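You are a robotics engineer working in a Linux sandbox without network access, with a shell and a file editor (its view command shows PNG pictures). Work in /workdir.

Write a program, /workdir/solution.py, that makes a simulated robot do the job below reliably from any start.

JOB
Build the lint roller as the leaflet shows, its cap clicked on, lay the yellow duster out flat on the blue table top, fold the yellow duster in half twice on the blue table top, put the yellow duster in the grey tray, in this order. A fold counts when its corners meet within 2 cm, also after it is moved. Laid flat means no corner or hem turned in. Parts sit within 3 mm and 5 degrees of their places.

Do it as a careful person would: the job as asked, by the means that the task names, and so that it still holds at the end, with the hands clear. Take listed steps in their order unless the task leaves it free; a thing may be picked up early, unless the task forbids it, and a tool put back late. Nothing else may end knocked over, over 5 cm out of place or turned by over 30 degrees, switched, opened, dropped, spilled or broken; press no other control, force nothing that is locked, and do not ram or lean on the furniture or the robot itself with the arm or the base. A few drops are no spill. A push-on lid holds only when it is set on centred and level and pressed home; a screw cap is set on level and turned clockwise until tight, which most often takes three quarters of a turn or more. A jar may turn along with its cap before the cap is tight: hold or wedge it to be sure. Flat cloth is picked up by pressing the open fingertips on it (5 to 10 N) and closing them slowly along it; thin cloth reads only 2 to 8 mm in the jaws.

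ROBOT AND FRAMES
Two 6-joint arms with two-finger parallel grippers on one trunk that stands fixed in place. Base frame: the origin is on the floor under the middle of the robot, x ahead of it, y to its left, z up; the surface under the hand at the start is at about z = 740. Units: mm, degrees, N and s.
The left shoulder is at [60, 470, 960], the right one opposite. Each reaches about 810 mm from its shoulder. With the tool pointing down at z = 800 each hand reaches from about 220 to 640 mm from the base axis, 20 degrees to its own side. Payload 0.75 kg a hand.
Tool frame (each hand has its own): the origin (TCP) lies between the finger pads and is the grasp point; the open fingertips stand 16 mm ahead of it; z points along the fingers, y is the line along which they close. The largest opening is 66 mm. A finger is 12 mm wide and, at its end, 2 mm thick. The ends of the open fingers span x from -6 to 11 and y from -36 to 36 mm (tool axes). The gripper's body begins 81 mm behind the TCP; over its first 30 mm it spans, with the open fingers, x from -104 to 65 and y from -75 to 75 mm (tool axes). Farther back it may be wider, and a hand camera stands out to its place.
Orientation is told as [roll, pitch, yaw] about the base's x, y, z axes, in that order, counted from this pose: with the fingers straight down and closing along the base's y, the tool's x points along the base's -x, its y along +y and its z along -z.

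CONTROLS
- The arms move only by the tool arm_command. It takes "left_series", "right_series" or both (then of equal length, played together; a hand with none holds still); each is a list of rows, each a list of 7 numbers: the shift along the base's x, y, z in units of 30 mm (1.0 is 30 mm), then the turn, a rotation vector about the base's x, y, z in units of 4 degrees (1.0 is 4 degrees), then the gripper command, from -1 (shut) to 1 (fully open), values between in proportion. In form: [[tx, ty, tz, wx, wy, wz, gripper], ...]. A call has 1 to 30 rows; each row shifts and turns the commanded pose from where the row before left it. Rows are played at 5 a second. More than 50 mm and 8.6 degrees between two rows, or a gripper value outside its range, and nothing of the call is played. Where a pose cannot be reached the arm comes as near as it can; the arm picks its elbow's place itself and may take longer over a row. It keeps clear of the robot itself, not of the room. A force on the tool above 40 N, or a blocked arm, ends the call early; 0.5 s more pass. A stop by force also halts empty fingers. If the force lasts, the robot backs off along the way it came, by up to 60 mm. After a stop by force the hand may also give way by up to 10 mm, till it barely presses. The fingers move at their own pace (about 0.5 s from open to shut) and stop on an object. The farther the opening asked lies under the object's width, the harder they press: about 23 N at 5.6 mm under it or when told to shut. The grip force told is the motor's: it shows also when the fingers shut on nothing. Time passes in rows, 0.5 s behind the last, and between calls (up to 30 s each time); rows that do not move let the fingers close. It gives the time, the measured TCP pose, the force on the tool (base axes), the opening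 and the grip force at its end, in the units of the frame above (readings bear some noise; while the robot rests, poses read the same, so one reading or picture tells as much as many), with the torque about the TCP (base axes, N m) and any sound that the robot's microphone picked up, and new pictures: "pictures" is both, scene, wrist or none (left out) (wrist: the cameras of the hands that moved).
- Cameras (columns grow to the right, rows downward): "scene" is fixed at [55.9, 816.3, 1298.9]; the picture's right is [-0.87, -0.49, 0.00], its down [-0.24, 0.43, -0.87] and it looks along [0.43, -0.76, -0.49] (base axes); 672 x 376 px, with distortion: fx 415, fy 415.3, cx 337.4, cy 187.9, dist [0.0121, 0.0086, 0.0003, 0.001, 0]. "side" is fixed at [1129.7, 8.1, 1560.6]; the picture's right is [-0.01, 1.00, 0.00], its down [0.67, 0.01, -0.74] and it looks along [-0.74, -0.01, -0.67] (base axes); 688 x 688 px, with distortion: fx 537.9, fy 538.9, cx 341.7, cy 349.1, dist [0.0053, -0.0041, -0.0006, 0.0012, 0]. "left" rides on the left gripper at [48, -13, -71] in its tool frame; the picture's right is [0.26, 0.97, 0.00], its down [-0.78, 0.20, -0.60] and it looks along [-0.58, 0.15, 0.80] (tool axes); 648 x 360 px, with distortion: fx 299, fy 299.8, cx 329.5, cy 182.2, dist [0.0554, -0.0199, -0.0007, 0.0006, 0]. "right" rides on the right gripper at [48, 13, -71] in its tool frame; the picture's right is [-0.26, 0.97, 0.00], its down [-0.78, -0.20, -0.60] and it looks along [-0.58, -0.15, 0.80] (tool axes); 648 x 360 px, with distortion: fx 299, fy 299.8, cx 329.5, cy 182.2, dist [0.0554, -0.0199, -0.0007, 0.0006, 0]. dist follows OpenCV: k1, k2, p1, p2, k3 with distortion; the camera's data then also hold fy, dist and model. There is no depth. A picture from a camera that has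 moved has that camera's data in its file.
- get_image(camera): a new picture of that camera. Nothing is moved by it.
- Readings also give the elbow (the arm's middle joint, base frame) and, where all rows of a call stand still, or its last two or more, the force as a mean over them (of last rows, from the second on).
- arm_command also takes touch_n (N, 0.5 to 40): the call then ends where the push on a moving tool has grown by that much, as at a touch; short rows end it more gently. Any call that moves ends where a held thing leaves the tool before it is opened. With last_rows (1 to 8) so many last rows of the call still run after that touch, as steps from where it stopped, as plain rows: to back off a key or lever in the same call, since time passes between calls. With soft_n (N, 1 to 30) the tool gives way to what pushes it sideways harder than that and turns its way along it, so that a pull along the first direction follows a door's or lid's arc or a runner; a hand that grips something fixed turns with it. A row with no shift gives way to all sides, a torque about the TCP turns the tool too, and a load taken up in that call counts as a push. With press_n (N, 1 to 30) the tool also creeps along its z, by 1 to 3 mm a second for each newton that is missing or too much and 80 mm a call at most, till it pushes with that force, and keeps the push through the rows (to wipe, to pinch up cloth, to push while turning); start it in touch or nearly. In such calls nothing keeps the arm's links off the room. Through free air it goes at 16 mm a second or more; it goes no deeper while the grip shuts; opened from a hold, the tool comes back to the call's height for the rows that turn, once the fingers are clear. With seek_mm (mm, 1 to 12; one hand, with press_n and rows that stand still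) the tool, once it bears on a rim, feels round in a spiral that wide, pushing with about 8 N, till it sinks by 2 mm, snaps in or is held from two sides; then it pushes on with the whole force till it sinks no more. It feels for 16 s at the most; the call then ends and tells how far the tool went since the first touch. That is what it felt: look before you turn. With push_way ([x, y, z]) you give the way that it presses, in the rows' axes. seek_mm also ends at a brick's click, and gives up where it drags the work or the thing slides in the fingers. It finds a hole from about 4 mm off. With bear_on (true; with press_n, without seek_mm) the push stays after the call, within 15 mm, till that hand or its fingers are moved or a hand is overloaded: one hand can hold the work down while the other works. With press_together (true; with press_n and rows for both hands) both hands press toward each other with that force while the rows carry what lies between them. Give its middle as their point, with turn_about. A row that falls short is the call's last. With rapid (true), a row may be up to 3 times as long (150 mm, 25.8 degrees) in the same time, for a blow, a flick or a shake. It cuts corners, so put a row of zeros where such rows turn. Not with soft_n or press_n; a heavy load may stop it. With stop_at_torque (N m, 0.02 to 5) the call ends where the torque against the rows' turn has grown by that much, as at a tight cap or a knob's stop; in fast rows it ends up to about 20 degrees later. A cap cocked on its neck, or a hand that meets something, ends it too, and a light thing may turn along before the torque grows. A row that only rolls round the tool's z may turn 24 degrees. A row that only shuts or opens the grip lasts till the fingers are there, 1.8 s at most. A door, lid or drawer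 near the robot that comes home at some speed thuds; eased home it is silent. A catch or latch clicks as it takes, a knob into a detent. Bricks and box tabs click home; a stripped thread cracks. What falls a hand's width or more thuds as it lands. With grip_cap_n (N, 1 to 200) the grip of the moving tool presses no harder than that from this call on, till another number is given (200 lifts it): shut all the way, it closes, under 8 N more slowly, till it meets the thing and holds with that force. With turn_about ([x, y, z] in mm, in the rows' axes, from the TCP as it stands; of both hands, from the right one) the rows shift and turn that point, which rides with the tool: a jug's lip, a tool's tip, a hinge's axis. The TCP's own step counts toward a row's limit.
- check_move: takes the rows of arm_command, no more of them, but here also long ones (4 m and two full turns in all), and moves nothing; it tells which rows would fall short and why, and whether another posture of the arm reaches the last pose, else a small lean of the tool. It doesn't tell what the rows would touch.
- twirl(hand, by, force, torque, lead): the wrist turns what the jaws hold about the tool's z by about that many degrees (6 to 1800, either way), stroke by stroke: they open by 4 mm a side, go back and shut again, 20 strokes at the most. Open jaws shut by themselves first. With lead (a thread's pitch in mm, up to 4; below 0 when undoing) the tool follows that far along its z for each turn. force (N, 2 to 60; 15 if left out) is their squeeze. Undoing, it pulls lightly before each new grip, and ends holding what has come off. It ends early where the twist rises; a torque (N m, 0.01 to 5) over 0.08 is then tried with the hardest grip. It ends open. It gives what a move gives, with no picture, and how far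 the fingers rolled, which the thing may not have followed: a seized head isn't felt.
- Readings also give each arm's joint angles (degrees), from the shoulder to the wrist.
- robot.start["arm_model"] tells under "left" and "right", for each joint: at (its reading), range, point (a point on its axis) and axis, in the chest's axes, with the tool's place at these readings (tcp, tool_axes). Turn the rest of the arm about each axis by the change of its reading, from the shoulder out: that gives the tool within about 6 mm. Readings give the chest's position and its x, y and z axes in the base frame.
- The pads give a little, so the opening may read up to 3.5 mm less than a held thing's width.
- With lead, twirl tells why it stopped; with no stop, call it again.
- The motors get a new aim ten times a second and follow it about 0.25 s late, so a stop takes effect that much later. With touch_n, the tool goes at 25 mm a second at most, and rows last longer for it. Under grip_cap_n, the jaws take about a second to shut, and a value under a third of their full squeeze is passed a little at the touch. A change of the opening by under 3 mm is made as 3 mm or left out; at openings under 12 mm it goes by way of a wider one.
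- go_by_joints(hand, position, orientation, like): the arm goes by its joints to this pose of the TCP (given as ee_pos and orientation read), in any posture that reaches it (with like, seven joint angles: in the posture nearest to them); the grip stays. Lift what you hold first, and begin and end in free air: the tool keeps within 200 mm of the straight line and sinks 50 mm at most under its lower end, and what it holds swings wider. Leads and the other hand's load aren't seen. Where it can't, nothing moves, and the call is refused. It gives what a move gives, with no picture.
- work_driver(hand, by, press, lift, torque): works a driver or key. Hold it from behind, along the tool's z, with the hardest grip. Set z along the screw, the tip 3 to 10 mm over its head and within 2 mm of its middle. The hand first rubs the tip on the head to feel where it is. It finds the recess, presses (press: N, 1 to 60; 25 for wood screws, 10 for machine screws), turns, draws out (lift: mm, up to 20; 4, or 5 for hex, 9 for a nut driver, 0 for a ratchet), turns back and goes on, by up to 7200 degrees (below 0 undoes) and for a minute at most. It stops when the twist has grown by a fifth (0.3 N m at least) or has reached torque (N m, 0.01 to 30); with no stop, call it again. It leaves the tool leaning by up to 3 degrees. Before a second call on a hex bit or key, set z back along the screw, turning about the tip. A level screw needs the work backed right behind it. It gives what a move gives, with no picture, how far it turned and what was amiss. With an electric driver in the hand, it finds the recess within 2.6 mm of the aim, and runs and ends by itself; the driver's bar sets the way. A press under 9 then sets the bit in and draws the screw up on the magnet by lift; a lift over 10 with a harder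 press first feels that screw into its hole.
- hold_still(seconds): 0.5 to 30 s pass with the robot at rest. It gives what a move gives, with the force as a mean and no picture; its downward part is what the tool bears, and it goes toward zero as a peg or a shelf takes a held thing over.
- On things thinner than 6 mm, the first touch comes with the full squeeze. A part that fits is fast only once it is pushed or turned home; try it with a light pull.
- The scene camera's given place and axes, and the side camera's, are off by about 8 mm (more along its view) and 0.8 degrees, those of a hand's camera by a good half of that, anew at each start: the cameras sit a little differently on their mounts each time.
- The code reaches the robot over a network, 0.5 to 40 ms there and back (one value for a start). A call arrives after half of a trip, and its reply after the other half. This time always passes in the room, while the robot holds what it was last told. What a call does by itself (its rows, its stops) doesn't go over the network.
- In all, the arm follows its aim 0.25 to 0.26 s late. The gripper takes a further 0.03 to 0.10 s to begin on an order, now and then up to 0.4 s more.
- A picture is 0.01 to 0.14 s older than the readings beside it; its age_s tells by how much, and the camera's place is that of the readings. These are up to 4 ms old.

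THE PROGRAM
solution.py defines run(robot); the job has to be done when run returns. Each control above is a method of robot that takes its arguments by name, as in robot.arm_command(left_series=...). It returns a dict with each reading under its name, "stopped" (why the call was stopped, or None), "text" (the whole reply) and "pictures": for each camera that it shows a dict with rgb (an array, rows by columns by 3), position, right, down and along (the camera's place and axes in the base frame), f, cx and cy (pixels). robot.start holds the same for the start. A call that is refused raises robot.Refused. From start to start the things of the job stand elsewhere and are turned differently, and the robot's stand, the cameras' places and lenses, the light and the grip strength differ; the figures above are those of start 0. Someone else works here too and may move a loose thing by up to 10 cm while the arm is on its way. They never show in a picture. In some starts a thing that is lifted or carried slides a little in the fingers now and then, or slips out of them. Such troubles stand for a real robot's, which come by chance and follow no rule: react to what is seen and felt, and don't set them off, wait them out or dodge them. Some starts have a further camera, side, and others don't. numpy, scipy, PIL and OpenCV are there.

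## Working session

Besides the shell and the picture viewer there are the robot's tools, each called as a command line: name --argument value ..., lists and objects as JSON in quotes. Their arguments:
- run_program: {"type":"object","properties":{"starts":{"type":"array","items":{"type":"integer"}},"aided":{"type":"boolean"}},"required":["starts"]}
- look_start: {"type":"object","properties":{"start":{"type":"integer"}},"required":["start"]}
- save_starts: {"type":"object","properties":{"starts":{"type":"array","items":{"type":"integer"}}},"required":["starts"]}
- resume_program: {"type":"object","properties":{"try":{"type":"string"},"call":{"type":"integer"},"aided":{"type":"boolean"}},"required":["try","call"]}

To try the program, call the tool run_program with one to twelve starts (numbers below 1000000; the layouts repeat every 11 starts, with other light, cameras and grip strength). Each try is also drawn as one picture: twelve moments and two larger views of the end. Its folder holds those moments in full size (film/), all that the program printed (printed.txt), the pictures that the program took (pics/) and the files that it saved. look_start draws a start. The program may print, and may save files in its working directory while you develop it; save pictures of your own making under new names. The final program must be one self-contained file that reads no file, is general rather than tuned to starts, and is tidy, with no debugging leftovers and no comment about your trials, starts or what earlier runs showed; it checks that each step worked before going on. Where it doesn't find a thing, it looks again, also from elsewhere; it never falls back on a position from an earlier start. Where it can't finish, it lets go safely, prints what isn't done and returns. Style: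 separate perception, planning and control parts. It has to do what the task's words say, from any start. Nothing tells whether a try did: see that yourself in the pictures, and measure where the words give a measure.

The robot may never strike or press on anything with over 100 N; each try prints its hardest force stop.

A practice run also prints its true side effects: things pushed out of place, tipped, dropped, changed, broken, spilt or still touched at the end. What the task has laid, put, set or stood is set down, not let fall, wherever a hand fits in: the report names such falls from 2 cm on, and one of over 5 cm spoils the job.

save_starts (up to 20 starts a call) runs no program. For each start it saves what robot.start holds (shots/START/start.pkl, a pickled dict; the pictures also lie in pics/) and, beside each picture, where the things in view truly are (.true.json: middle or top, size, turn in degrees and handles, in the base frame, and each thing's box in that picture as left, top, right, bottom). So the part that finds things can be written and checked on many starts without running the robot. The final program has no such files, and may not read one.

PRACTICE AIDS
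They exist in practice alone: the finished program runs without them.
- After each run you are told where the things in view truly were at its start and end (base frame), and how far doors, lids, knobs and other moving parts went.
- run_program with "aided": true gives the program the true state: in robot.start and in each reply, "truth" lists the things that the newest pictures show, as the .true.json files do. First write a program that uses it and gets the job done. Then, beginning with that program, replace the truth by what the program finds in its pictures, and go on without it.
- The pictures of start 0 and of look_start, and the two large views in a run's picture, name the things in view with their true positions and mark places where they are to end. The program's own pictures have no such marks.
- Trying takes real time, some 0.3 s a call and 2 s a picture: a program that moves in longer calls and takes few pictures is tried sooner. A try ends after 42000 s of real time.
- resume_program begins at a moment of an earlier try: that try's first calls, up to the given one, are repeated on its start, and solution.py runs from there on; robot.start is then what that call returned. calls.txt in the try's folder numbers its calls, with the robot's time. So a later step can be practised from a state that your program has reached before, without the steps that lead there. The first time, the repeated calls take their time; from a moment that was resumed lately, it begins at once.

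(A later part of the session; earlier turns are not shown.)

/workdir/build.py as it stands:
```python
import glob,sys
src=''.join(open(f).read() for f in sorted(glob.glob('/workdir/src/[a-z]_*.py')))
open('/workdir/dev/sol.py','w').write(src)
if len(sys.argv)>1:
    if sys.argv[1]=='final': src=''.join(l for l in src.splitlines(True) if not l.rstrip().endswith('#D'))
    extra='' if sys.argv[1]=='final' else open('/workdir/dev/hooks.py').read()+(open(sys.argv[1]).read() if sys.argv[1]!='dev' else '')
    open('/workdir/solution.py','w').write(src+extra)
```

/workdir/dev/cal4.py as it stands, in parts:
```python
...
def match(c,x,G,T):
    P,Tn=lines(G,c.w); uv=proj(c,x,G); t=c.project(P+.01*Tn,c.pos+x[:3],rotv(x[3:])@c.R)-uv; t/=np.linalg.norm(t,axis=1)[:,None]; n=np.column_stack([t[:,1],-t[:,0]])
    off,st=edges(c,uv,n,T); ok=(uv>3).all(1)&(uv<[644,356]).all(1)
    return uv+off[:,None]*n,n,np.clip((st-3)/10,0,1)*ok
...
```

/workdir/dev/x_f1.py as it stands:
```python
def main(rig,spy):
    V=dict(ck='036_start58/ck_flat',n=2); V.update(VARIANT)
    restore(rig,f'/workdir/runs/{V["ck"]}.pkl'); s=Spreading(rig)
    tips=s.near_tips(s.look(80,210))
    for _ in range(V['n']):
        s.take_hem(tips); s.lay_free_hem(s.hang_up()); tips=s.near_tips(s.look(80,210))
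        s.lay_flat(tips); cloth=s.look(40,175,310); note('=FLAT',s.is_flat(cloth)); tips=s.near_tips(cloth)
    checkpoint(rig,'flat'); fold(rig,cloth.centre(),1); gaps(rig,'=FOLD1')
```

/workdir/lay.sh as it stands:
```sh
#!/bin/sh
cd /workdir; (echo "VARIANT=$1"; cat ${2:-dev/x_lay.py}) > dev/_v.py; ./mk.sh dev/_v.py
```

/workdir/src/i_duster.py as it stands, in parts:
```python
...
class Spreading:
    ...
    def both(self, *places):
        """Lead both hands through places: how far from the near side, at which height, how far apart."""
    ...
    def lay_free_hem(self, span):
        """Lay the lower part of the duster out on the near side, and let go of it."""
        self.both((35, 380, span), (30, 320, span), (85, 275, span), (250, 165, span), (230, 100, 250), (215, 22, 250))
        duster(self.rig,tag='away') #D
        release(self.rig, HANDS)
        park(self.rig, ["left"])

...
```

```bash
cd /workdir; head -c 600 runs/036_start52/printed.txt; for d in runs/036_*; do echo "== $d"; grep -E 'FLAT\?|away|hem|taut|Setback|Failure|anew|laid' $d/out.txt | sed -E 's/ +/ /g; s/open [0-9.]+ top.*//' | cut -c1-150; done | head -250
```

```text
== runs/036_start52
[421] t=572 rt=735 taut 355 [[402, -23, 895], [377, 81, 1100], [395, -189, 997], [434, -301, 980]] 
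[452] t=625 rt=907 taut 242 [[396, -234, 1124], [361, 38, 1086], [387, 43, 807], [363, -295, 843]] 
[454] t=632 rt=936 away [[488, -235, 746], [464, 56, 758], [316, 73, 741], [326, -276, 741]] 
[461] t=648 rt=956 hem [318. 74.] [ 324. -272.] 346
[500] t=709 rt=1099 taut 340 [[376, -272, 813], [375, 66, 826], [377, 74, 1112], [381, -284, 1109]] 
[503] t=717 rt=1127 laid [[588, -274, 742], [578, 78, 741], [279, 80, 748], [279, -281, 744]] 
[514] t=737 rt=1155 FLAT? sides [343.6 353.7 286.5 360.3] cut 12.1 stray 30.9 area 0.877 [[582, -286, 742], [574, 67, 741], [284, 63, 741], [228, -281
[514] t=737 rt=1155 hem [258. 66.] [ 230. -280.] 347
[553] t=796 rt=1293 taut 343 [[389, -249, 820], [370, 87, 851], [374, 66, 1096], [376, -283, 1110]] 
[555] t=803 rt=1317 away [[342, -254, 741], [379, 95, 750], [510, 43, 742], [474, -245, 745]] 
[562] t=819 rt=1335 hem [380. 100.] [ 344. -252.] 354
[599] t=878 rt=1487 taut 334 [[386, -282, 1112], [375, 72, 1116], [390, 80, 827], [389, -268, 817]] 
[602] t=885 rt=1512 laid [[275, -278, 746], [272, 82, 741], [583, 81, 747], [585, -272, 741]] 
[613] t=906 rt=1541 FLAT? sides [352.2 351.9 354.5 360.5] cut 4.0 stray 4.2 area 0.944 [[223, -275, 741], [225, 82, 744], [579, 79, 746], [574, -276, 
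Spreading the duster anew: the duster doesn't lie as it should.
[771] t=1161 rt=2063 taut 357 [[391, 114, 1121], [395, -106, 1008], [367, -247, 1027], [403, -14, 1048]] 
[805] t=1212 rt=2212 taut 235 [[368, 28, 1081], [380, 24, 912], [289, -132, 865], [378, -220, 1120]] 
[807] t=1219 rt=2232 away [[448, 31, 741], [422, 33, 741], [346, -128, 762], [479, -223, 750]] 
[814] t=1234 rt=2248 hem [432. 24.] [ 332. -166.] 215
[858] t=1307 rt=2524 taut 301 [[380, 51, 805], [376, 75, 1150], [383, -272, 1157], [432, -258, 842]] 
[860] t=1314 rt=2563 away [[296, 60, 741], [481, 63, 779], [481, -249, 779], [387, -234, 741]] 
[867] t=1330 rt=2591 hem [300. 62.] [ 374. -278.] 348
[905] t=1394 rt=2970 taut 337 [[379, 76, 1112], [394, 28, 827], [397, -314, 864], [386, -270, 1074]] 
[908] t=1402 rt=3025 laid [[267, 85, 744], [573, 35, 743], [541, -313, 746], [292, -269, 741]] 
[919] t=1422 rt=3076 FLAT? sides [299.5 349.8 355. 364.2] cut 4.5 stray 13.2 area 0.893 [[225, 83, 741], [573, 28, 743], [526, -320, 746], [243, -262,
[919] t=1422 rt=3076 hem [226. 84.] [ 220. -278.] 362
[958] t=1492 rt=3409 taut 344 [[375, 84, 1103], [391, 36, 839], [374, -314, 870], [380, -262, 1070]] 
[960] t=1499 rt=3452 away [[472, 39, 742], [368, 26, 741], [405, -317, 744], [500, -220, 742]] 
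[967] t=1515 rt=3479 hem [370. 28.] [ 408. -320.] 350
 [989] take_hem/take_tip/pinch/gather/play stop: stopped in row 9 (left hand): the held thing left the tool; the commanded pose is now the measured on
[1004] t=1571 rt=3748 taut 327 [[392, 71, 827], [378, 69, 1117], [370, -284, 1113], [408, -260, 825]] 
[1007] t=1579 rt=3776 laid [[583, 75, 743], [274, 74, 748], [267, -283, 744], [585, -269, 752]] 
[1018] t=1600 rt=3805 FLAT? sides [348.8 353.3 352.1 354.5] cut 4.3 stray 6.0 area 0.938 [[583, 71, 743], [230, 77, 741], [224, -278, 741], [574, -274
[1186] t=1929 rt=5575 checkpoint relaid
Spreading the duster anew: the duster doesn't lie as it should.
 if time.time()-SPY[0].t0>LIMIT: raise Failure('dev time limit')
<run_path>.Failure: dev time limit
== runs/036_start53
[475] t=658 rt=879 taut 375 [[382, 102, 1129], [351, -74, 875], [375, -298, 1122], [415, -191, 990]] 
[510] t=708 rt=1027 taut 272 [[378, 40, 1108], [405, -241, 1126], [396, -263, 832], [337, 42, 845]] 
[512] t=715 rt=1049 away [[483, 42, 749], [499, -241, 754], [335, -266, 756], [369, 57, 741]] 
[519] t=730 rt=1070 hem [374. 54.] [ 324. -268.] 326
[556] t=785 rt=1200 taut 317 [[380, 72, 831], [377, -260, 820], [390, -278, 1141], [371, 67, 1112]] 
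[559] t=793 rt=1228 laid [[577, 75, 751], [583, -275, 744], [283, -277, 775], [271, 72, 745]] 
[570] t=813 rt=1254 FLAT? sides [338.7 354.4 357.5 354.5] cut 3.5 stray 4.1 area 0.926 [[572, 78, 751], [578, -273, 744], [242, -275, 751], [224, 72, 
[570] t=813 rt=1254 hem [226. 74.] [ 236. -276.] 350
[608] t=874 rt=1389 taut 339 [[375, 79, 820], [381, -264, 811], [389, -288, 1120], [364, 70, 1107]] 
[610] t=881 rt=1411 away [[328, 82, 742], [317, -267, 741], [482, -243, 749], [477, 43, 742]] 
[617] t=898 rt=1430 hem [368. 82.] [ 316. -268.] 354
[654] t=954 rt=1561 taut 334 [[364, 70, 1112], [388, -283, 1109], [407, -269, 816], [387, 73, 822]] 
[657] t=962 rt=1586 laid [[272, 79, 745], [281, -282, 745], [590, -268, 741], [581, 83, 741]] 
[668] t=982 rt=1612 FLAT? sides [360.6 355.5 285.2 365.2] cut 24.1 stray 27.8 area 0.882 [[286, 62, 741], [230, -284, 741], [582, -282, 741], [575, 70
[668] t=982 rt=1612 hem [262. 68.] [ 226. -282.] 352
[706] t=1038 rt=1744 taut 331 [[378, 66, 1086], [388, -271, 1104], [404, -240, 821], [395, 94, 850]] 
[708] t=1045 rt=1763 away [[510, 45, 742], [483, -235, 742], [385, -248, 741], [366, 100, 742]] 
[715] t=1066 rt=1790 hem [370. 100.] [ 356. -248.] 348
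[752] t=1124 rt=1943 taut 336 [[385, 41, 824], [414, -295, 854], [399, -283, 1101], [362, 70, 1114]] 
[755] t=1132 rt=1972 laid [[569, 57, 743], [559, -289, 749], [299, -282, 742], [265, 76, 749]] 
[766] t=1152 rt=2001 FLAT? sides [253. 352.5 354.5 371.8] cut 5.2 stray 36.0 area 0.854 [[572, 58, 743], [553, -289, 749], [291, -268, 741], [222, 74,
[766] t=1152 rt=2001 hem [226. 76.] [ 260. -272.] 350
[803] t=1205 rt=2115 taut 320 [[398, 28, 835], [384, -300, 880], [393, -267, 1095], [369, 59, 1111]] 
[805] t=1212 rt=2138 away [[366, 34, 741], [428, -310, 741], [496, -235, 742], [476, 36, 746]] 
[812] t=1238 rt=2172 hem [370. 32.] [ 424. -312.] 348
[850] t=1298 rt=2314 taut 329 [[363, 66, 1118], [376, -277, 1121], [401, -269, 822], [379, 67, 828]] 
[853] t=1305 rt=2340 laid [[274, 73, 746], [272, -285, 746], [587, -267, 741], [579, 76, 741]] 
[864] t=1325 rt=2369 FLAT? sides [357.4 355.1 310.1 359.9] cut 6.9 stray 14.0 area 0.902 [[280, 51, 741], [228, -293, 741], [580, -279, 741], [573, 65
[864] t=1325 rt=2369 hem [256. 58.] [ 226. -292.] 351
[901] t=1385 rt=2646 taut 337 [[374, 70, 1135], [385, -281, 1107], [395, -232, 823], [398, 96, 858]] 
[903] t=1392 rt=2694 away [[480, 40, 769], [483, -245, 742], [363, -244, 753], [378, 96, 749]] 
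[910] t=1413 rt=2748 hem [382. 98.] [ 360. -248.] 347
Spreading the duster anew: the duster doesn't come to lie flat.
[1012] t=1587 rt=3514 taut 371 [[372, 32, 1059], [420, -182, 993], [388, -335, 1106], [371, -44, 965]] 
[1049] t=1648 rt=3834 taut 301 [[381, 23, 1039], [371, -258, 1145], [378, -272, 889], [401, 68, 906]] 
[1051] t=1655 rt=3859 away [[502, 48, 742], [460, -233, 771], [407, -262, 741], [487, 80, 741]] 
[1058] t=1675 rt=3888 hem [450. 40.] [ 390. -264.] 310
[1094] t=1737 rt=4028 taut 332 [[401, 60, 846], [398, -275, 855], [388, -269, 1092], [367, 59, 1116]] 
[1097] t=1745 rt=4056 laid [[563, 66, 746], [557, -279, 741], [292, -272, 741], [265, 72, 742]] 
[1108] t=1765 rt=4082 FLAT? sides [294.1 351.1 347.3 361.6] cut 8.1 stray 24.3 area 0.869 [[564, 60, 746], [543, -285, 741], [258, -266, 741], [219, 8
[1108] t=1765 rt=4082 hem [224. 84.] [ 226. -268.] 352
[1143] t=1828 rt=4815 taut 326 [[399, 62, 838], [395, -277, 846], [390, -270, 1120], [357, 54, 1102]] 
 if time.time()-SPY[0].t0>LIMIT: raise Failure('dev time limit')
<run_path>.Failure: dev time limit
== runs/036_start54
[456] t=604 rt=781 taut 349 [[389, 108, 1114], [386, -7, 907], [341, -285, 1037], [402, -62, 1034]] 
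[492] t=664 rt=1051 taut 276 [[341, 69, 1086], [396, -183, 1141], [352, -190, 842], [306, 98, 914]] 
[494] t=671 rt=1078 away [[462, 73, 744], [493, -177, 754], [320, -182, 743], [448, 135, 741]] 
[501] t=686 rt=1095 hem [450. 140.] [ 332. -178.] 339
 [511] take_hem/take_tip/pinch/gather/play stop: stopped in row 9 (right hand): the held thing left the tool; the commanded pose is now the measured o
[540] t=747 rt=1243 taut 332 [[359, 99, 828], [394, -219, 825], [373, -241, 1115], [368, 118, 1119]] 
[543] t=754 rt=1265 laid [[578, 107, 747], [576, -228, 748], [262, -238, 746], [270, 122, 742]] 
[554] t=774 rt=1294 FLAT? sides [352.3 345.3 352.4 360.9] cut 2.5 stray 5.3 area 0.952 [[570, 108, 748], [562, -230, 748], [212, -230, 741], [219, 127
Spreading the duster anew: the folded duster can't be picked up.
Spreading the duster anew: a tip of the duster can't be pinched.
Spreading the duster anew: a tip of the duster can't be pinched.
Spreading the duster anew: a tip of the duster can't be pinched.
Spreading the duster anew: a tip of the duster can't be pinched.
Spreading the duster anew: a tip of the duster can't be pinched.
[915] t=1429 rt=3757 taut 333 [[389, -160, 993], [378, -261, 957], [330, 8, 896], [361, 112, 1132]] 
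[951] t=1485 rt=3904 taut 295 [[316, 21, 988], [381, -213, 917], [362, -180, 1060], [363, 91, 1121]] 
[953] t=1492 rt=3926 away [[458, 42, 741], [467, -255, 741], [532, -196, 782], [470, 81, 748]] 
[960] t=1518 rt=3972 hem [460. 48.] [ 474. -242.] 290
 [970] take_hem/take_tip/pinch/gather/play stop: stopped in row 8 (right hand): the held thing left the tool; the commanded pose is now the measured o
[1001] t=1574 rt=4129 taut 316 [[348, 14, 938], [365, -219, 1116], [410, -153, 1069], [402, 128, 1127]] 
[1004] t=1582 rt=4166 laid [[429, 40, 749], [261, -219, 741], [310, -165, 758], [305, 142, 759]] 
[1015] t=1604 rt=4779 FLAT? sides [ 75.6 452. 296.4 353.5] cut 189.4 stray 77.8 area 0.296 [[426, 40, 748], [256, -231, 741], [348, -154, 751], [312, 
[1015] t=1604 rt=4779 hem [250. 130.] [ 266. -226.] 356
[1054] t=1668 rt=5155 taut 324 [[366, -13, 945], [380, -254, 1120], [399, -178, 1099], [393, 113, 1068]] 
 if time.time()-SPY[0].t0>LIMIT: raise Failure('dev time limit')
<run_path>.Failure: dev time limit
== runs/036_start55
[414] t=564 rt=750 taut 281 [[368, 97, 1141], [389, 23, 867], [287, -244, 1012], [385, -127, 1008]] 
[443] t=619 rt=921 taut 227 [[364, 71, 1129], [400, -182, 1134], [419, -233, 868], [370, 86, 871]] 
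[445] t=626 rt=945 away [[463, 73, 776], [485, -186, 754], [379, -211, 741], [416, 85, 748]] 
[452] t=643 rt=970 hem [414. 88.] [ 352. -184.] 279
[490] t=709 rt=1148 taut 257 [[378, 99, 826], [378, -213, 822], [371, -191, 1075], [378, 84, 1115]] 
[492] t=716 rt=1169 away [[344, 120, 741], [318, -222, 741], [515, -196, 751], [477, 91, 750]] 
[499] t=736 rt=1196 hem [344. 120.] [ 320. -222.] 343
[536] t=794 rt=1356 taut 338 [[379, 123, 1115], [384, -236, 1112], [388, -231, 825], [390, 110, 823]] 
[539] t=802 rt=1386 laid [[272, 125, 743], [278, -235, 743], [572, -237, 748], [579, 110, 741]] 
[550] t=822 rt=1415 FLAT? sides [349.4 349. 351.7 358.1] cut 5.2 stray 7.6 area 0.988 [[222, 132, 742], [220, -223, 741], [565, -232, 748], [577, 115,
Spreading the duster anew: there is no room to pinch the duster's middle.
[709] t=1122 rt=2028 taut 369 [[406, -122, 981], [376, 131, 1122], [393, -28, 877], [423, -277, 999]] 
[743] t=1176 rt=2170 taut 269 [[364, 115, 880], [369, 81, 1117], [397, -191, 1125], [360, -209, 834]] 
[745] t=1182 rt=2194 away [[430, 89, 743], [478, 81, 758], [499, -196, 755], [301, -197, 742]] 
[752] t=1198 rt=2210 hem [396. 118.] [ 300. -194.] 326
[791] t=1256 rt=2358 taut 318 [[384, 118, 1128], [367, 104, 883], [371, -160, 823], [378, -226, 1113]] 
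[794] t=1264 rt=2382 laid [[279, 124, 757], [473, 130, 754], [588, -176, 741], [276, -227, 746]] 
[805] t=1284 rt=2428 FLAT? sides [339.8 285.4 299.6 351.8] cut 16.9 stray 29.6 area 0.804 [[274, 134, 741], [474, 129, 754], [566, -181, 741], [212, -
[805] t=1284 rt=2428 hem [234. 148.] [ 212. -202.] 351
[844] t=1344 rt=2720 taut 334 [[357, 112, 1077], [379, 112, 873], [380, -195, 832], [376, -234, 1095]] 
[846] t=1350 rt=2759 away [[479, 102, 750], [429, 127, 741], [364, -198, 743], [463, -194, 742]] 
[853] t=1367 rt=2782 hem [414. 128.] [ 364. -196.] 328
[890] t=1425 rt=3060 taut 332 [[378, 124, 827], [378, 117, 1126], [385, -230, 1113], [396, -218, 818]] 
[893] t=1433 rt=3106 laid [[581, 130, 741], [288, 130, 752], [283, -229, 748], [587, -220, 741]] 
[904] t=1452 rt=3151 FLAT? sides [322.5 347.9 306.9 359.7] cut 5.4 stray 4.6 area 0.892 [[577, 129, 741], [296, 119, 748], [299, -233, 741], [592, -22
[904] t=1452 rt=3151 hem [270. 126.] [ 270. -232.] 358
 [914] take_hem/take_tip/pinch/gather/play stop: stopped in row 8 (right hand): the held thing left the tool; the commanded pose is now the measured o
[943] t=1515 rt=3459 taut 327 [[385, 127, 850], [380, 116, 1133], [376, -224, 1084], [393, -217, 845]] 
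[945] t=1522 rt=3502 away [[388, 137, 754], [484, 91, 769], [479, -197, 742], [365, -213, 747]] 
[952] t=1538 rt=3525 hem [388. 142.] [ 366. -212.] 355
 [964] take_hem/take_tip/pinch/gather/play stop: stopped in row 9 (right hand): the held thing left the tool; the commanded pose is now the measured o
[994] t=1603 rt=3780 taut 334 [[370, 122, 1103], [403, 126, 859], [386, -209, 825], [377, -232, 1117]] 
[997] t=1611 rt=3802 laid [[263, 125, 741], [552, 127, 764], [579, -213, 741], [274, -233, 747]] 
[1008] t=1630 rt=3829 FLAT? sides [352.6 349.2 350.3 357.1] cut 9.6 stray 6.5 area 0.991 [[220, 128, 750], [549, 125, 764], [572, -215, 741], [223, -2
== runs/036_start56
[449] t=575 rt=735 taut 370 [[417, 192, 1114], [420, 37, 865], [358, -188, 1007], [447, -103, 1009]] 
[484] t=624 rt=885 taut 282 [[412, 141, 1106], [444, -149, 1098], [459, -179, 875], [367, 37, 870]] 
[486] t=631 rt=911 away [[517, 148, 747], [538, -149, 743], [450, -184, 742], [413, 152, 747]] 
[493] t=648 rt=944 hem [416. 158.] [ 426. -180.] 338
[531] t=698 rt=1079 taut 341 [[441, 129, 827], [399, -175, 865], [425, -175, 1087], [416, 176, 1116]] 
[534] t=706 rt=1110 laid [[613, 149, 742], [548, -160, 741], [326, -175, 745], [305, 181, 747]] 
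[545] t=725 rt=1140 FLAT? sides [304.7 349.5 352.3 360.1] cut 24.7 stray 14.4 area 0.918 [[610, 150, 742], [548, -160, 741], [296, -177, 742], [258, 1
[545] t=725 rt=1140 hem [256. 176.] [ 264. -178.] 354
[583] t=785 rt=1272 taut 341 [[439, 137, 818], [399, -175, 861], [424, -173, 1081], [410, 180, 1108]] 
[585] t=792 rt=1292 away [[408, 151, 741], [432, -179, 769], [508, -145, 742], [512, 144, 748]] 
[592] t=808 rt=1315 hem [408. 160.] [ 430. -190.] 351
[631] t=870 rt=1503 taut 331 [[422, 173, 1113], [404, -172, 1118], [426, -201, 846], [429, 150, 825]] 
[634] t=878 rt=1530 laid [[320, 178, 745], [304, -168, 753], [588, -210, 741], [617, 143, 741]] 
[645] t=897 rt=1560 FLAT? sides [275.6 365.7 319.3 353.3] cut 12.2 stray 12.8 area 0.845 [[320, 161, 741], [301, -173, 743], [580, -219, 741], [614, 1
[645] t=897 rt=1560 hem [292. 160.] [ 296. -192.] 352
[682] t=956 rt=1710 taut 332 [[416, 170, 1079], [417, -163, 1114], [442, -191, 861], [423, 155, 846]] 
[684] t=962 rt=1730 away [[517, 156, 743], [514, -131, 747], [437, -193, 741], [416, 160, 747]] 
[691] t=988 rt=1773 hem [414. 164.] [ 434. -188.] 353
[728] t=1045 rt=1901 taut 336 [[434, 173, 820], [420, -161, 845], [425, -182, 1111], [414, 175, 1115]] 
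[731] t=1053 rt=1925 laid [[624, 178, 741], [596, -160, 741], [315, -180, 744], [309, 179, 744]] 
[742] t=1073 rt=1953 FLAT? sides [355.3 352.1 353.2 357.7] cut 16.1 stray 9.2 area 0.986 [[617, 179, 741], [591, -159, 741], [265, -182, 741], [264, 1
[742] t=1073 rt=1953 hem [260. 180.] [ 262. -180.] 360
[782] t=1132 rt=2099 taut 341 [[431, 175, 813], [415, -160, 837], [422, -184, 1106], [414, 173, 1109]] 
[784] t=1139 rt=2122 away [[360, 176, 741], [396, -160, 754], [520, -147, 742], [510, 142, 749]] 
[791] t=1155 rt=2140 hem [356. 176.] [ 384. -170.] 347
[828] t=1212 rt=2281 taut 333 [[418, 170, 1112], [419, -172, 1128], [449, -195, 834], [420, 147, 821]] 
[831] t=1219 rt=2306 laid [[319, 179, 741], [305, -166, 750], [605, -195, 741], [616, 154, 741]] 
[842] t=1239 rt=2337 FLAT? sides [290.2 357. 318.1 361.9] cut 5.8 stray 10.0 area 0.859 [[330, 169, 742], [312, -160, 747], [606, -195, 741], [616, 15
[842] t=1239 rt=2337 hem [300. 170.] [ 306. -186.] 356
[881] t=1301 rt=2583 taut 334 [[429, 166, 1115], [414, -146, 1107], [450, -186, 866], [427, 154, 852]] 
[883] t=1308 rt=2629 away [[526, 127, 742], [518, -116, 742], [437, -194, 741], [419, 154, 748]] 
[890] t=1324 rt=2659 hem [416. 160.] [ 434. -188.] 348
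Spreading the duster anew: the duster doesn't come to lie flat.
[985] t=1491 rt=3434 taut 337 [[476, 178, 1032], [425, 59, 999], [409, -166, 1108], [410, 125, 1029]] 
[1027] t=1556 rt=3781 taut 330 [[431, 100, 1005], [437, -176, 1125], [398, -59, 893], [412, 57, 1067]] 
[1029] t=1563 rt=3804 away [[587, 134, 757], [526, -144, 744], [445, -51, 745], [554, 67, 760]] 
[1036] t=1584 rt=3843 hem [520. 156.] [ 488. -162.] 320
[1076] t=1645 rt=4038 taut 295 [[449, 156, 1122], [420, -144, 1133], [398, 50, 949], [433, 89, 1138]] 
[1078] t=1651 rt=4066 away [[552, 150, 755], [523, -132, 750], [504, 38, 741], [541, 78, 764]] 
[1085] t=1672 rt=4093 hem [498. 166.] [ 508. -166.] 332
[1121] t=1731 rt=4867 taut 288 [[439, 139, 1112], [418, -177, 1141], [392, -44, 887], [419, 82, 1062]] 
 if time.time()-SPY[0].t0>LIMIT: raise Failure('dev time limit')
<run_path>.Failure: dev time limit
== runs/036_start57
[457] t=575 rt=799 taut 368 [[428, 138, 1127], [448, -53, 901], [389, -234, 1061], [448, -133, 1013]] 
[508] t=657 rt=1060 taut 301 [[428, 106, 1122], [430, -189, 1081], [453, -247, 885], [396, 66, 851]] 
[510] t=663 rt=1080 away [[536, 97, 757], [543, -189, 759], [493, -235, 741], [393, 78, 741]] 
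[517] t=683 rt=1122 hem [408. 82.] [ 424. -178.] 260
[556] t=745 rt=1321 taut 267 [[429, 69, 821], [443, -216, 866], [414, -206, 1087], [412, 89, 1107]] 
[558] t=752 rt=1343 away [[408, 72, 741], [483, -214, 749], [538, -209, 748], [520, 91, 749]] 
[565] t=773 rt=1374 hem [404. 74.] [ 450. -230.] 307
 [587] take_hem/take_tip/pinch/gather/play stop: stopped in row 8 (left hand): the held thing left the tool; the commanded pose is now the measured on
 [588] take_hem/take_tip/pinch/gather/grip/play stop: stopped in row 2 (left hand): the held thing left the tool; the commanded pose is now the measur
[601] t=834 rt=1602 taut 288 [[421, 107, 1098], [425, -205, 1127], [457, -259, 892], [441, 78, 858]] 
[603] t=841 rt=1626 away [[523, 107, 744], [520, -194, 757], [494, -255, 752], [420, 67, 741]] 
[610] t=857 rt=1640 hem [428. 70.] [ 492. -258.] 334
[648] t=916 rt=1797 taut 316 [[482, -35, 869], [431, -177, 1132], [418, -239, 1128], [416, 110, 1116]] 
[651] t=924 rt=1826 laid [[588, -11, 741], [331, -177, 763], [312, -239, 756], [308, 116, 748]] 
[662] t=944 rt=1854 FLAT? sides [118.9 413. 388.6 351.3] cut 111.2 stray 58.2 area 0.556 [[582, -14, 742], [324, -182, 751], [291, -239, 759], [262, 1
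[662] t=944 rt=1854 hem [268. 108.] [ 294. -246.] 355
[698] t=1002 rt=1997 taut 323 [[476, -23, 849], [440, -161, 1093], [425, -242, 1117], [413, 109, 1108]] 
[700] t=1009 rt=2022 away [[576, -23, 741], [568, -136, 773], [519, -211, 757], [520, 88, 749]] 
[707] t=1025 rt=2039 hem [530. 56.] [ 490. -212.] 271
[745] t=1086 rt=2252 taut 320 [[446, 49, 938], [464, -150, 1119], [402, -228, 1118], [414, 109, 1143]] 
[747] t=1093 rt=2275 away [[570, 50, 745], [567, -141, 771], [494, -206, 741], [521, 82, 769]] 
[754] t=1119 rt=2319 hem [496. 66.] [ 484. -202.] 268
[800] t=1181 rt=2641 taut 327 [[435, 110, 1067], [426, -116, 948], [396, -233, 1124], [486, 43, 1023]] 
[803] t=1189 rt=2699 laid [[382, 194, 741], [493, -117, 751], [293, -234, 748], [431, 72, 747]] 
[814] t=1208 rt=2765 FLAT? sides [265.4 394.7 139.3 415.8] cut 69.9 stray 59.1 area 0.452 [[368, 207, 741], [495, -106, 751], [248, -223, 741], [409, 
[814] t=1208 rt=2765 hem [314. 180.] [ 254. -224.] 408
[867] t=1296 rt=3188 taut 370 [[428, 170, 1098], [442, -79, 900], [415, -265, 1098], [463, 14, 977]] 
[902] t=1352 rt=3525 taut 289 [[388, 103, 1089], [428, -191, 1139], [436, -181, 840], [426, 92, 887]] 
[904] t=1359 rt=3565 away [[524, 114, 745], [524, -180, 757], [377, -180, 741], [470, 76, 741]] 
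[911] t=1373 rt=3592 hem [426. 36.] [ 378. -178.] 219
Spreading the duster anew: the duster doesn't come to lie flat.
[1012] t=1540 rt=4020 taut 376 [[410, 136, 1126], [430, -32, 899], [404, -282, 1113], [426, -45, 906]] 
== runs/036_start58
[461] t=644 rt=840 taut 370 [[365, 140, 1115], [396, -38, 883], [347, -240, 1061], [424, -120, 1031]] 
[495] t=699 rt=1000 taut 267 [[368, 91, 1104], [393, -170, 1109], [402, -207, 846], [389, 50, 816]] 
[497] t=706 rt=1022 away [[472, 97, 749], [493, -154, 766], [397, -185, 741], [350, 78, 741]] 
[504] t=726 rt=1052 hem [378. 74.] [ 352. -212.] 287
[540] t=782 rt=1247 taut 268 [[383, 77, 821], [390, -208, 854], [384, -168, 1134], [382, 88, 1113]] 
[542] t=789 rt=1271 away [[341, 77, 741], [416, -244, 758], [485, -166, 767], [481, 90, 748]] 
[549] t=805 rt=1291 hem [370. 76.] [ 414. -248.] 327
[587] t=870 rt=1472 taut 331 [[380, 120, 1112], [385, -239, 1115], [419, -215, 830], [394, 107, 823]] 
[590] t=878 rt=1500 laid [[280, 125, 748], [284, -236, 747], [588, -229, 745], [584, 119, 742]] 
[601] t=898 rt=1528 FLAT? sides [359.6 350.1 291.2 360.8] cut 8.2 stray 27.6 area 0.905 [[285, 105, 741], [232, -241, 741], [581, -242, 745], [579, 10
[601] t=898 rt=1528 hem [258. 106.] [ 230. -242.] 349
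 [623] take_hem/take_tip/pinch/gather/play stop: stopped in row 9 (left hand): the held thing left the tool; the commanded pose is now the measured on
[640] t=960 rt=1660 taut 341 [[373, 116, 1085], [376, -230, 1106], [401, -188, 827], [393, 145, 852]] 
[642] t=967 rt=1677 away [[500, 98, 742], [478, -193, 745], [359, -205, 743], [368, 142, 741]] 
[649] t=982 rt=1692 hem [368. 140.] [ 356. -206.] 346
[689] t=1045 rt=1823 taut 337 [[392, 115, 820], [398, -226, 824], [387, -234, 1114], [375, 121, 1112]] 
[692] t=1053 rt=1845 laid [[584, 126, 745], [587, -223, 743], [281, -235, 745], [273, 124, 749]] 
[703] t=1073 rt=1869 FLAT? sides [348.3 351.7 355. 357.5] cut 2.5 stray 3.9 area 0.950 [[582, 126, 746], [574, -223, 743], [222, -223, 741], [229, 133
Spreading the duster anew: the folded duster can't be picked up.
Spreading the duster anew: a tip of the duster can't be pinched.
Spreading the duster anew: a tip of the duster can't be pinched.
Spreading the duster anew: a tip of the duster can't be pinched.
Spreading the duster anew: a tip of the duster can't be pinched.
Spreading the duster anew: a tip of the duster can't be pinched.
Spreading the duster anew: a tip of the duster can't be pinched.
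 if time.time()-SPY[0].t0>LIMIT: raise Failure('dev time limit')
<run_path>.Failure: dev time limit
```

```bash
cd /workdir; cat > dev/flats.py <<'E'
import sys,re,glob,cv2,numpy as np
pat,key,cols,size=sys.argv[1],sys.argv[2],int(sys.argv[3]),int(sys.argv[4]); lo,hi=(int(a) for a in sys.argv[5:7])
ims=[]
for d in sorted(glob.glob(f'runs/{pat}')):
    for l in open(d+'/out.txt'):
        m=re.match(r'\s*\[(\d+)\]',l)
        if m and re.search(key,l):
            n=int(m[1]); fs=[f for f in glob.glob(d+'/sil_*_over.png') if abs(int(f.split('sil_')[1].split('_')[0])-n)<=1]
            if fs:
                im=cv2.imread(fs[0])[40:-40,40:-40]; im=cv2.resize(im,(size,size),interpolation=cv2.INTER_AREA)
                cv2.putText(im,f"{d.split('start')[1]}:{n}",(3,14),0,0.5,(0,0,255),1); ims.append(im)
print(len(ims)); ims=ims[lo:hi]
while len(ims)%cols: ims.append(ims[0]*0)
cv2.imwrite('view/m.png',np.vstack([np.hstack(ims[i:i+cols]) for i in range(0,len(ims),cols)]))
E
python3 dev/flats.py '036_*' 'FLAT\?' 6 300 0 30
```

```text
27
```

View /workdir/view/m.png

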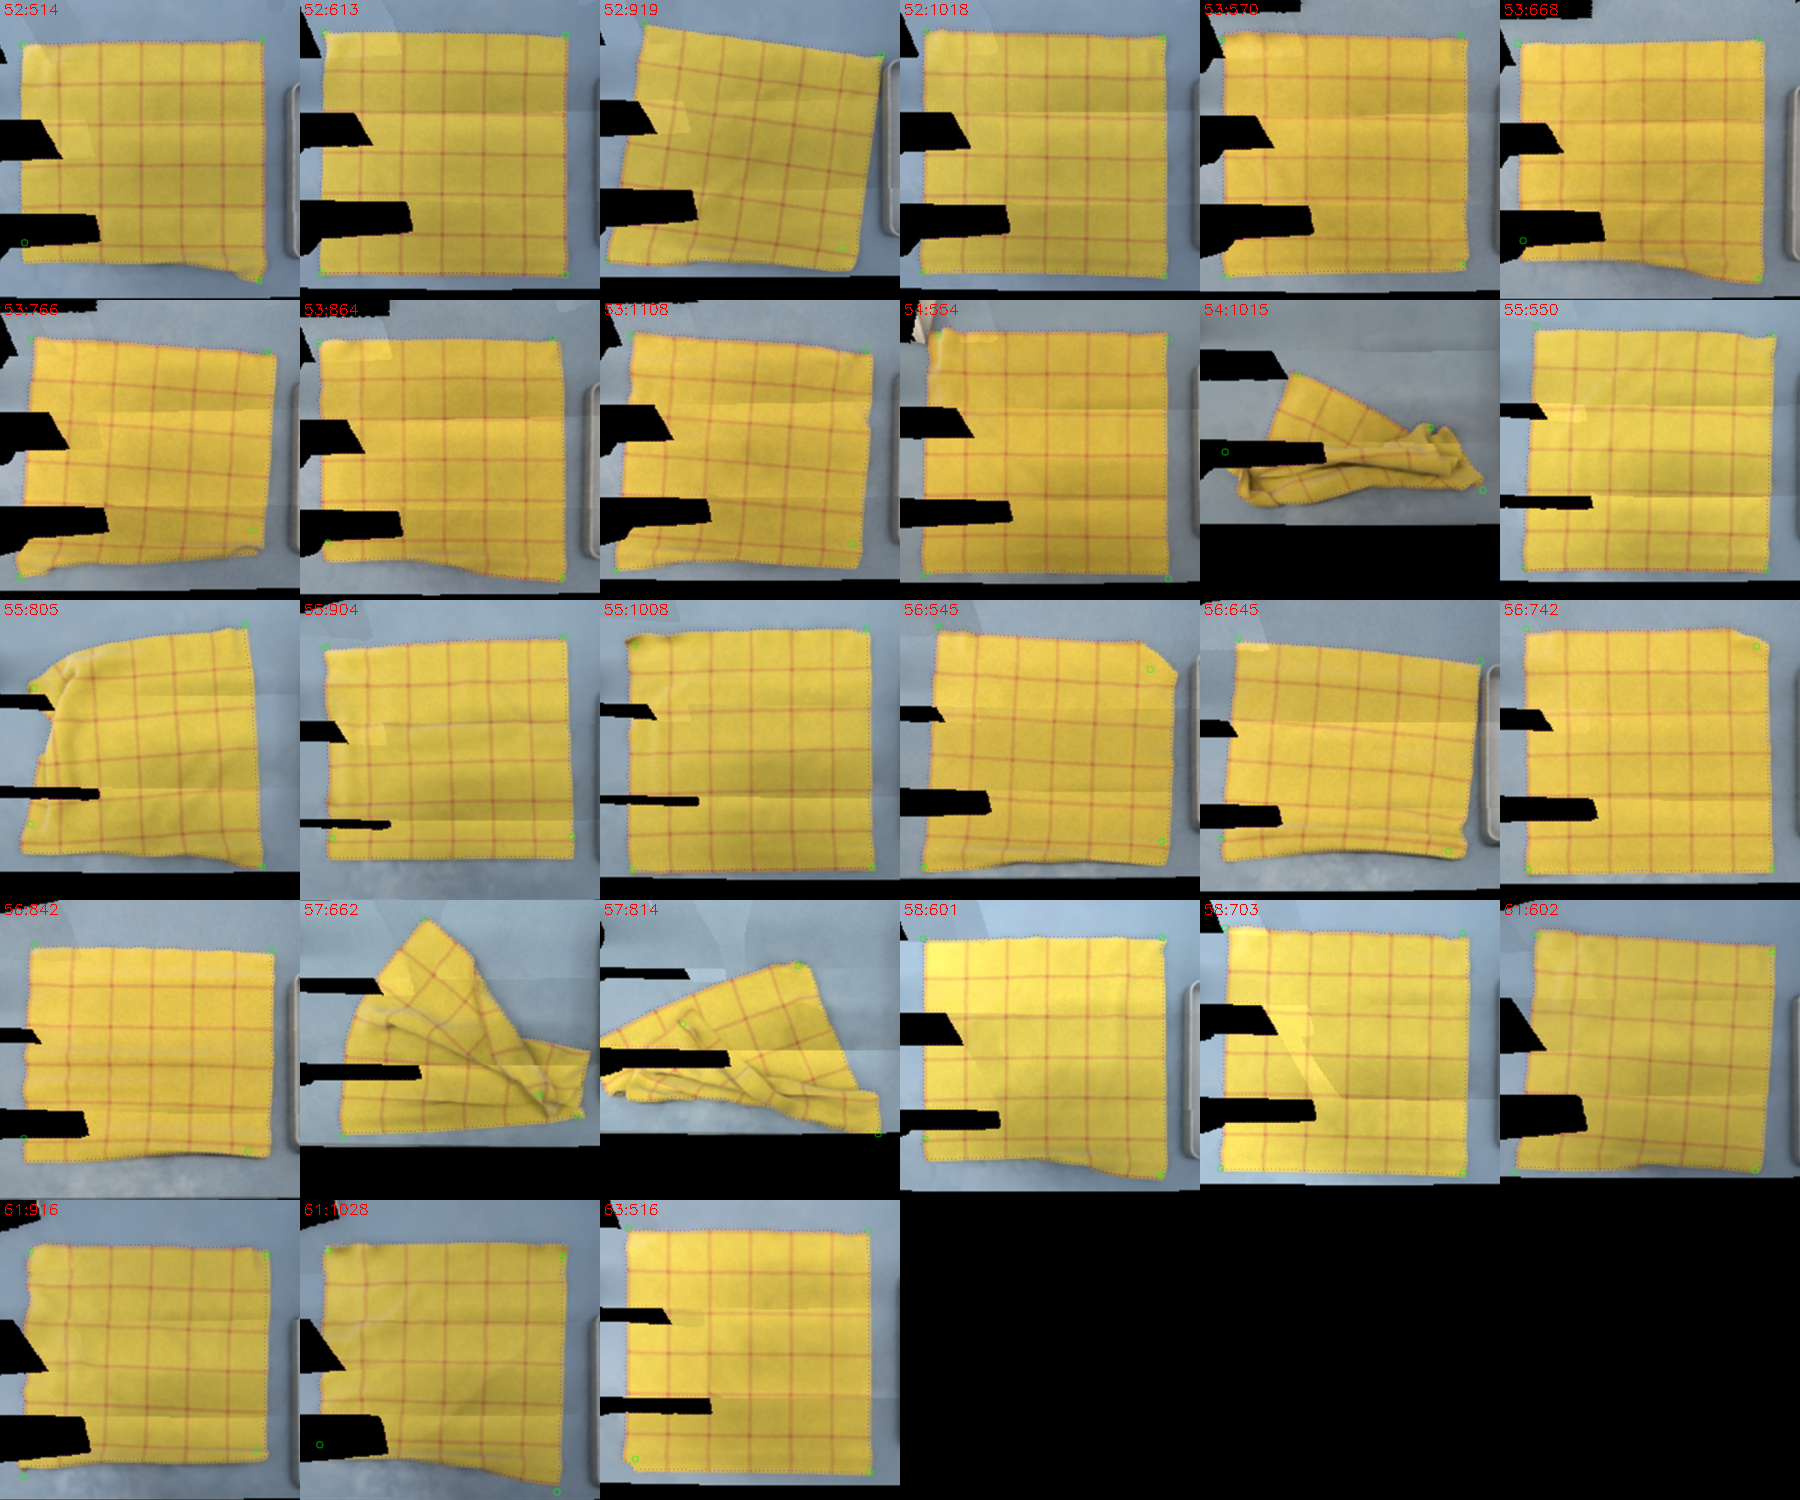

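```bash
cd /workdir; grep -n -A8 'def lay_free_hem' runs/036_start58/solution.py runs/103_start58/solution.py | cut -c1-190; grep -n -A14 'def both' runs/036_start58/solution.py; grep -n -A8 'def hang_up' runs/036_start58/solution.py; for r in 102 103; do grep -E 'taut|away|hem|FLAP|FLAT' runs/${r}_start58/out.txt | sed -E 's/ +/ /g' | cut -c1-170; done; grep -h 'FLAP' runs/10[01]_start58/out.txt runs/09*/out.txt | sed -E 's/ +/ /g' | cut -c1-130 | head -20
```

```text
runs/036_start58/solution.py:2075:    def lay_free_hem(self, span):
runs/036_start58/solution.py-2076-        """Lay the lower part of the duster out on the near side, and let go of it."""
runs/036_start58/solution.py-2077-        self.both((-5, 355, span), (10, 335, span), (110, 295, span), (190, 262, span), (290, 165, span),
runs/036_start58/solution.py-2078-                  (280, 100, 250), (260, 22, 250))
runs/036_start58/solution.py-2079-        duster(self.rig,tag='away') #D
runs/036_start58/solution.py-2080-        release(self.rig, HANDS)
runs/036_start58/solution.py-2081-        park(self.rig, ["left"])
runs/036_start58/solution.py-2082-
runs/036_start58/solution.py-2083-    def take_hem(self, cloth):
--
runs/103_start58/solution.py:2146:    def lay_free_hem(self, span):
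runs/103_start58/solution.py-2147-        """Lay the lower part of the duster out on the near side, and let go of it."""
runs/103_start58/solution.py-2148-        self.both((-5, 355, span), (10, 335, span), (110, 295, span), (190, 262, span), (290, 165, span),
runs/103_start58/solution.py-2149-                  (280, 100, 250), (260, 22, 250))
runs/103_start58/solution.py-2150-        duster(self.rig,tag='away') #D
runs/103_start58/solution.py-2151-        release(self.rig, HANDS)
runs/103_start58/solution.py-2152-        park(self.rig, ["left"])
runs/103_start58/solution.py-2153-
runs/103_start58/solution.py-2154-    def take_hem(self, cloth):
2016:    def both(self, *places):
2017-        """Lead both hands through places: how far from the near side, at which height, how far apart."""
2018-        def stop_for(side, x, z, span):
2019-            turn, lean = (90, leans_apart(span)[0]) if self.by_hem else (25, 0)
2020-            return stop(self.near + x, self.middle + side * span / 2, TABLE_Z + z, -side * turn, lean)
2021-
2022-        places = np.vstack([places[:1]] + [np.linspace(a, b, 4)[1:] for a, b in zip(places, places[1:])])
2023-        stops = {hand: [stop_for(side, *place) for place in places] for hand, side in SIDES.items()}
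2024-        stops["left"] = [given_room(self.rig.scene, self.rig.arms["left"], place, np.array([0, -1, 0]))
2025-                         for place in stops["left"]]
2026-        self.rig.lead(stops)
2027-        check_hold(self.rig)
2028-
2029-    def hang_up(self):
2030-        """Lift the duster clear of the table and straighten it between the hands. Returns their span."""
2029:    def hang_up(self):
2030-        """Lift the duster clear of the table and straighten it between the hands. Returns their span."""
2031-        rig, span = self.rig, np.clip(line_between(self.rig).span - 15, 210, 290 if self.by_hem else 230)
2032-        bring_to_height(rig, HANDS, 140)
2033-        self.both((150, 280, span), (150, 390, span))
2034-        span=tauten(rig, 375); duster(rig,tag=f'taut {span:.0f}'); return span #D
2035-        return tauten(rig, 375)
2036-
2037-    def look(self, *aheads):
[742] t=1130 rt=88 =FLAP right [31.9 19.9] seen 33 0.148 w 2.6 h 9 moved [19. 0.] rel [[4.0, -17.0, 2.0]]
[762] t=1155 rt=158 =FLAP left [28.4 13. ] seen 31 0.044 w 2.0 h 11 moved [17. -0.] rel [[1.0, -7.0, -1.0]]
[863] t=1315 rt=486 =FLAP right [35.7 29.4] seen 24 0.122 w 10.6 h 7 moved [20. 1.] rel []
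[882] t=1340 rt=590 =FLAP left [32.2 30.1] seen 26 0.079 w 3.0 h 6 moved [22. 5.] rel [[10.0, -32.0, 12.0], [4.0, -13.0, 20.0]]
[746] t=1134 rt=92 =FLAP right [28.9 14.6] seen 31 0.094 w 2.0 h 10 moved [20. 2.] rel [[5.0, -13.0, 9.0]]
[766] t=1158 rt=154 =FLAP left [25.7 10.5] seen 29 0.033 w 1.7 h 12 moved [18. -2.] rel [[1.0, -5.0, 20.0]]
[868] t=1318 rt=468 =FLAP right [38.3 30.8] seen 28 0.085 w 4.3 h 7 moved [18. 2.] rel []
[888] t=1344 rt=555 =FLAP left [30.2 29.4] seen 27 0.137 w 3.0 h 3 moved [21. 1.] rel [[1.0, -19.0, 20.0], [9.0, -27.0, 24.0]]
[854] t=1288 rt=174 =FLAP left 27.0 24 0.077 w 2.6 h 6
[855] t=1289 rt=180 =FLAP right 30.0 25 0.117 w 3.0 h 10
[864] t=1300 rt=219 =FLAP left 28.0 25 0.089 w 2.6 h 7
[865] t=1300 rt=223 =FLAP right 32.0 29 0.137 w 8.2 h 10
 return tips_at(at_height(edge + (FLAPS[layers] - PINCH_OPENING / 2) * inward, TABLE_Z),
[852] t=1288 rt=149 =FLAP right [30.1 22.4] seen 24.833333333333336 None 0.087 w 3.0 h 10 rel []
[871] t=1312 rt=281 =FLAP left [30.2 24.2] seen 21.833333333333336 None 0.051 w 2.6 h 10 rel [[1.0, -28.0, 13.0], [4.0, -15.0, 25.
[857] t=1294 rt=182 =FLAP right [33.7 28.3] seen 31 0.116 w 5.0 h 10 moved [ 12. -11.] rel []
[857] t=1294 rt=173 =FLAP right [34.1 29.3] seen 28 0.119 w 6.3 h 8 moved [16. 1.] rel []
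[877] t=1319 rt=295 =FLAP left [32.2 29.4] seen 27 0.084 w 3.6 h 6 moved [17. 4.] rel [[-10.0, -30.0, 9.0], [0.0, -18.0, 20.0]]
```

```bash
cd /workdir; python3 - <<'E'
import sys; sys.path.insert(0,'dev'); from ed import *
sub('i_duster.py',"self.both((35, 380, span), (30, 320, span), (85, 275, span), (250, 165, span), (230, 100, 250), (215, 22, 250))",
"self.both((-5, 355, span), (10, 335, span), (110, 295, span), (190, 262, span), (290, 165, span),\n                  (280, 100, 250), (260, 22, 250))")
E
python3 build.py; cat dev/dry6.py; ./lay.sh "dict(n=2)" dev/x_f1.py
```

```text
from dry import *
import sys
sol.note=lambda *a:None
for L in range(11):
    d=Dry(L); g=plan_ground(d.scene); sc=copy(d.scene); sc.arms={}
    print('L',L,'front',round(sc.front),'near',round(g.near),'mid',round(g.middle),end=' ')
    for h,s in SIDES.items():
        a=d.arms[h]; o=[]
        for x in (200,215,230,250):
            p=tips_at(np.array([x,g.middle+160*s,750.]),tool_axes(-90*s,0)); o.append(f'{x}:{sc.room(a,p,hand_points(a,26)):.0f}/{a.leeway(p):.0f}')
        print(h,' '.join(o),end=' ')
    print()
built
```

resume_program --try "036_start58" --call 703 --aided true

```text
start 58: the program ran to its end; ended at 1556 s after 339 calls; force stops 0; side effects: none; picture: runs/105_start58/film.png
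truly, at the start (base frame, mm): roller drum middle [322.0, 168.0, 784.0], turned -48.0 degrees; bearing ring middle [306.0, 338.0, 746.0], turned -147.0 degrees; fresh lint roll middle [402.0, 222.0, 790.0], turned 15.0 degrees; roller cover middle [610.0, 371.0, 802.0], turned -35.0 degrees; roller end cap middle [212.0, 192.0, 749.0], turned 137.0 degrees; yellow duster middle [517.0, -117.0, 762.0], its own corners [[605.0, -31.0, 768.0], [506.0, -91.0, 741.0], [398.0, -151.0, 741.0], [585.0, -128.0, 768.0]], 20% lying open; blue table top top [560.0, -45.0, 740.0], turned -90.0 degrees; tray top [390.0, -390.0, 744.0], turned -90.0 degrees; lint roller handle middle [490.0, 225.0, 849.0], turned -90.0 degrees
truly, at the end (base frame, mm): roller cover middle [488.0, 224.0, 903.0], turned 15.0 degrees; yellow duster middle [386.0, -66.0, 743.0], its own corners [[470.0, 109.0, 745.0], [477.0, -236.0, 743.0], [468.0, -241.0, 748.0], [458.0, 102.0, 757.0]], 51% lying open; blue table top top [560.0, -45.0, 740.0], turned -90.0 degrees; tray top [390.0, -390.0, 744.0], turned -90.0 degrees; grey tray middle [390.0, -390.0, 755.0], turned -90.0 degrees; lint roller handle middle [489.0, 225.0, 849.0], turned -90.0 degrees
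```

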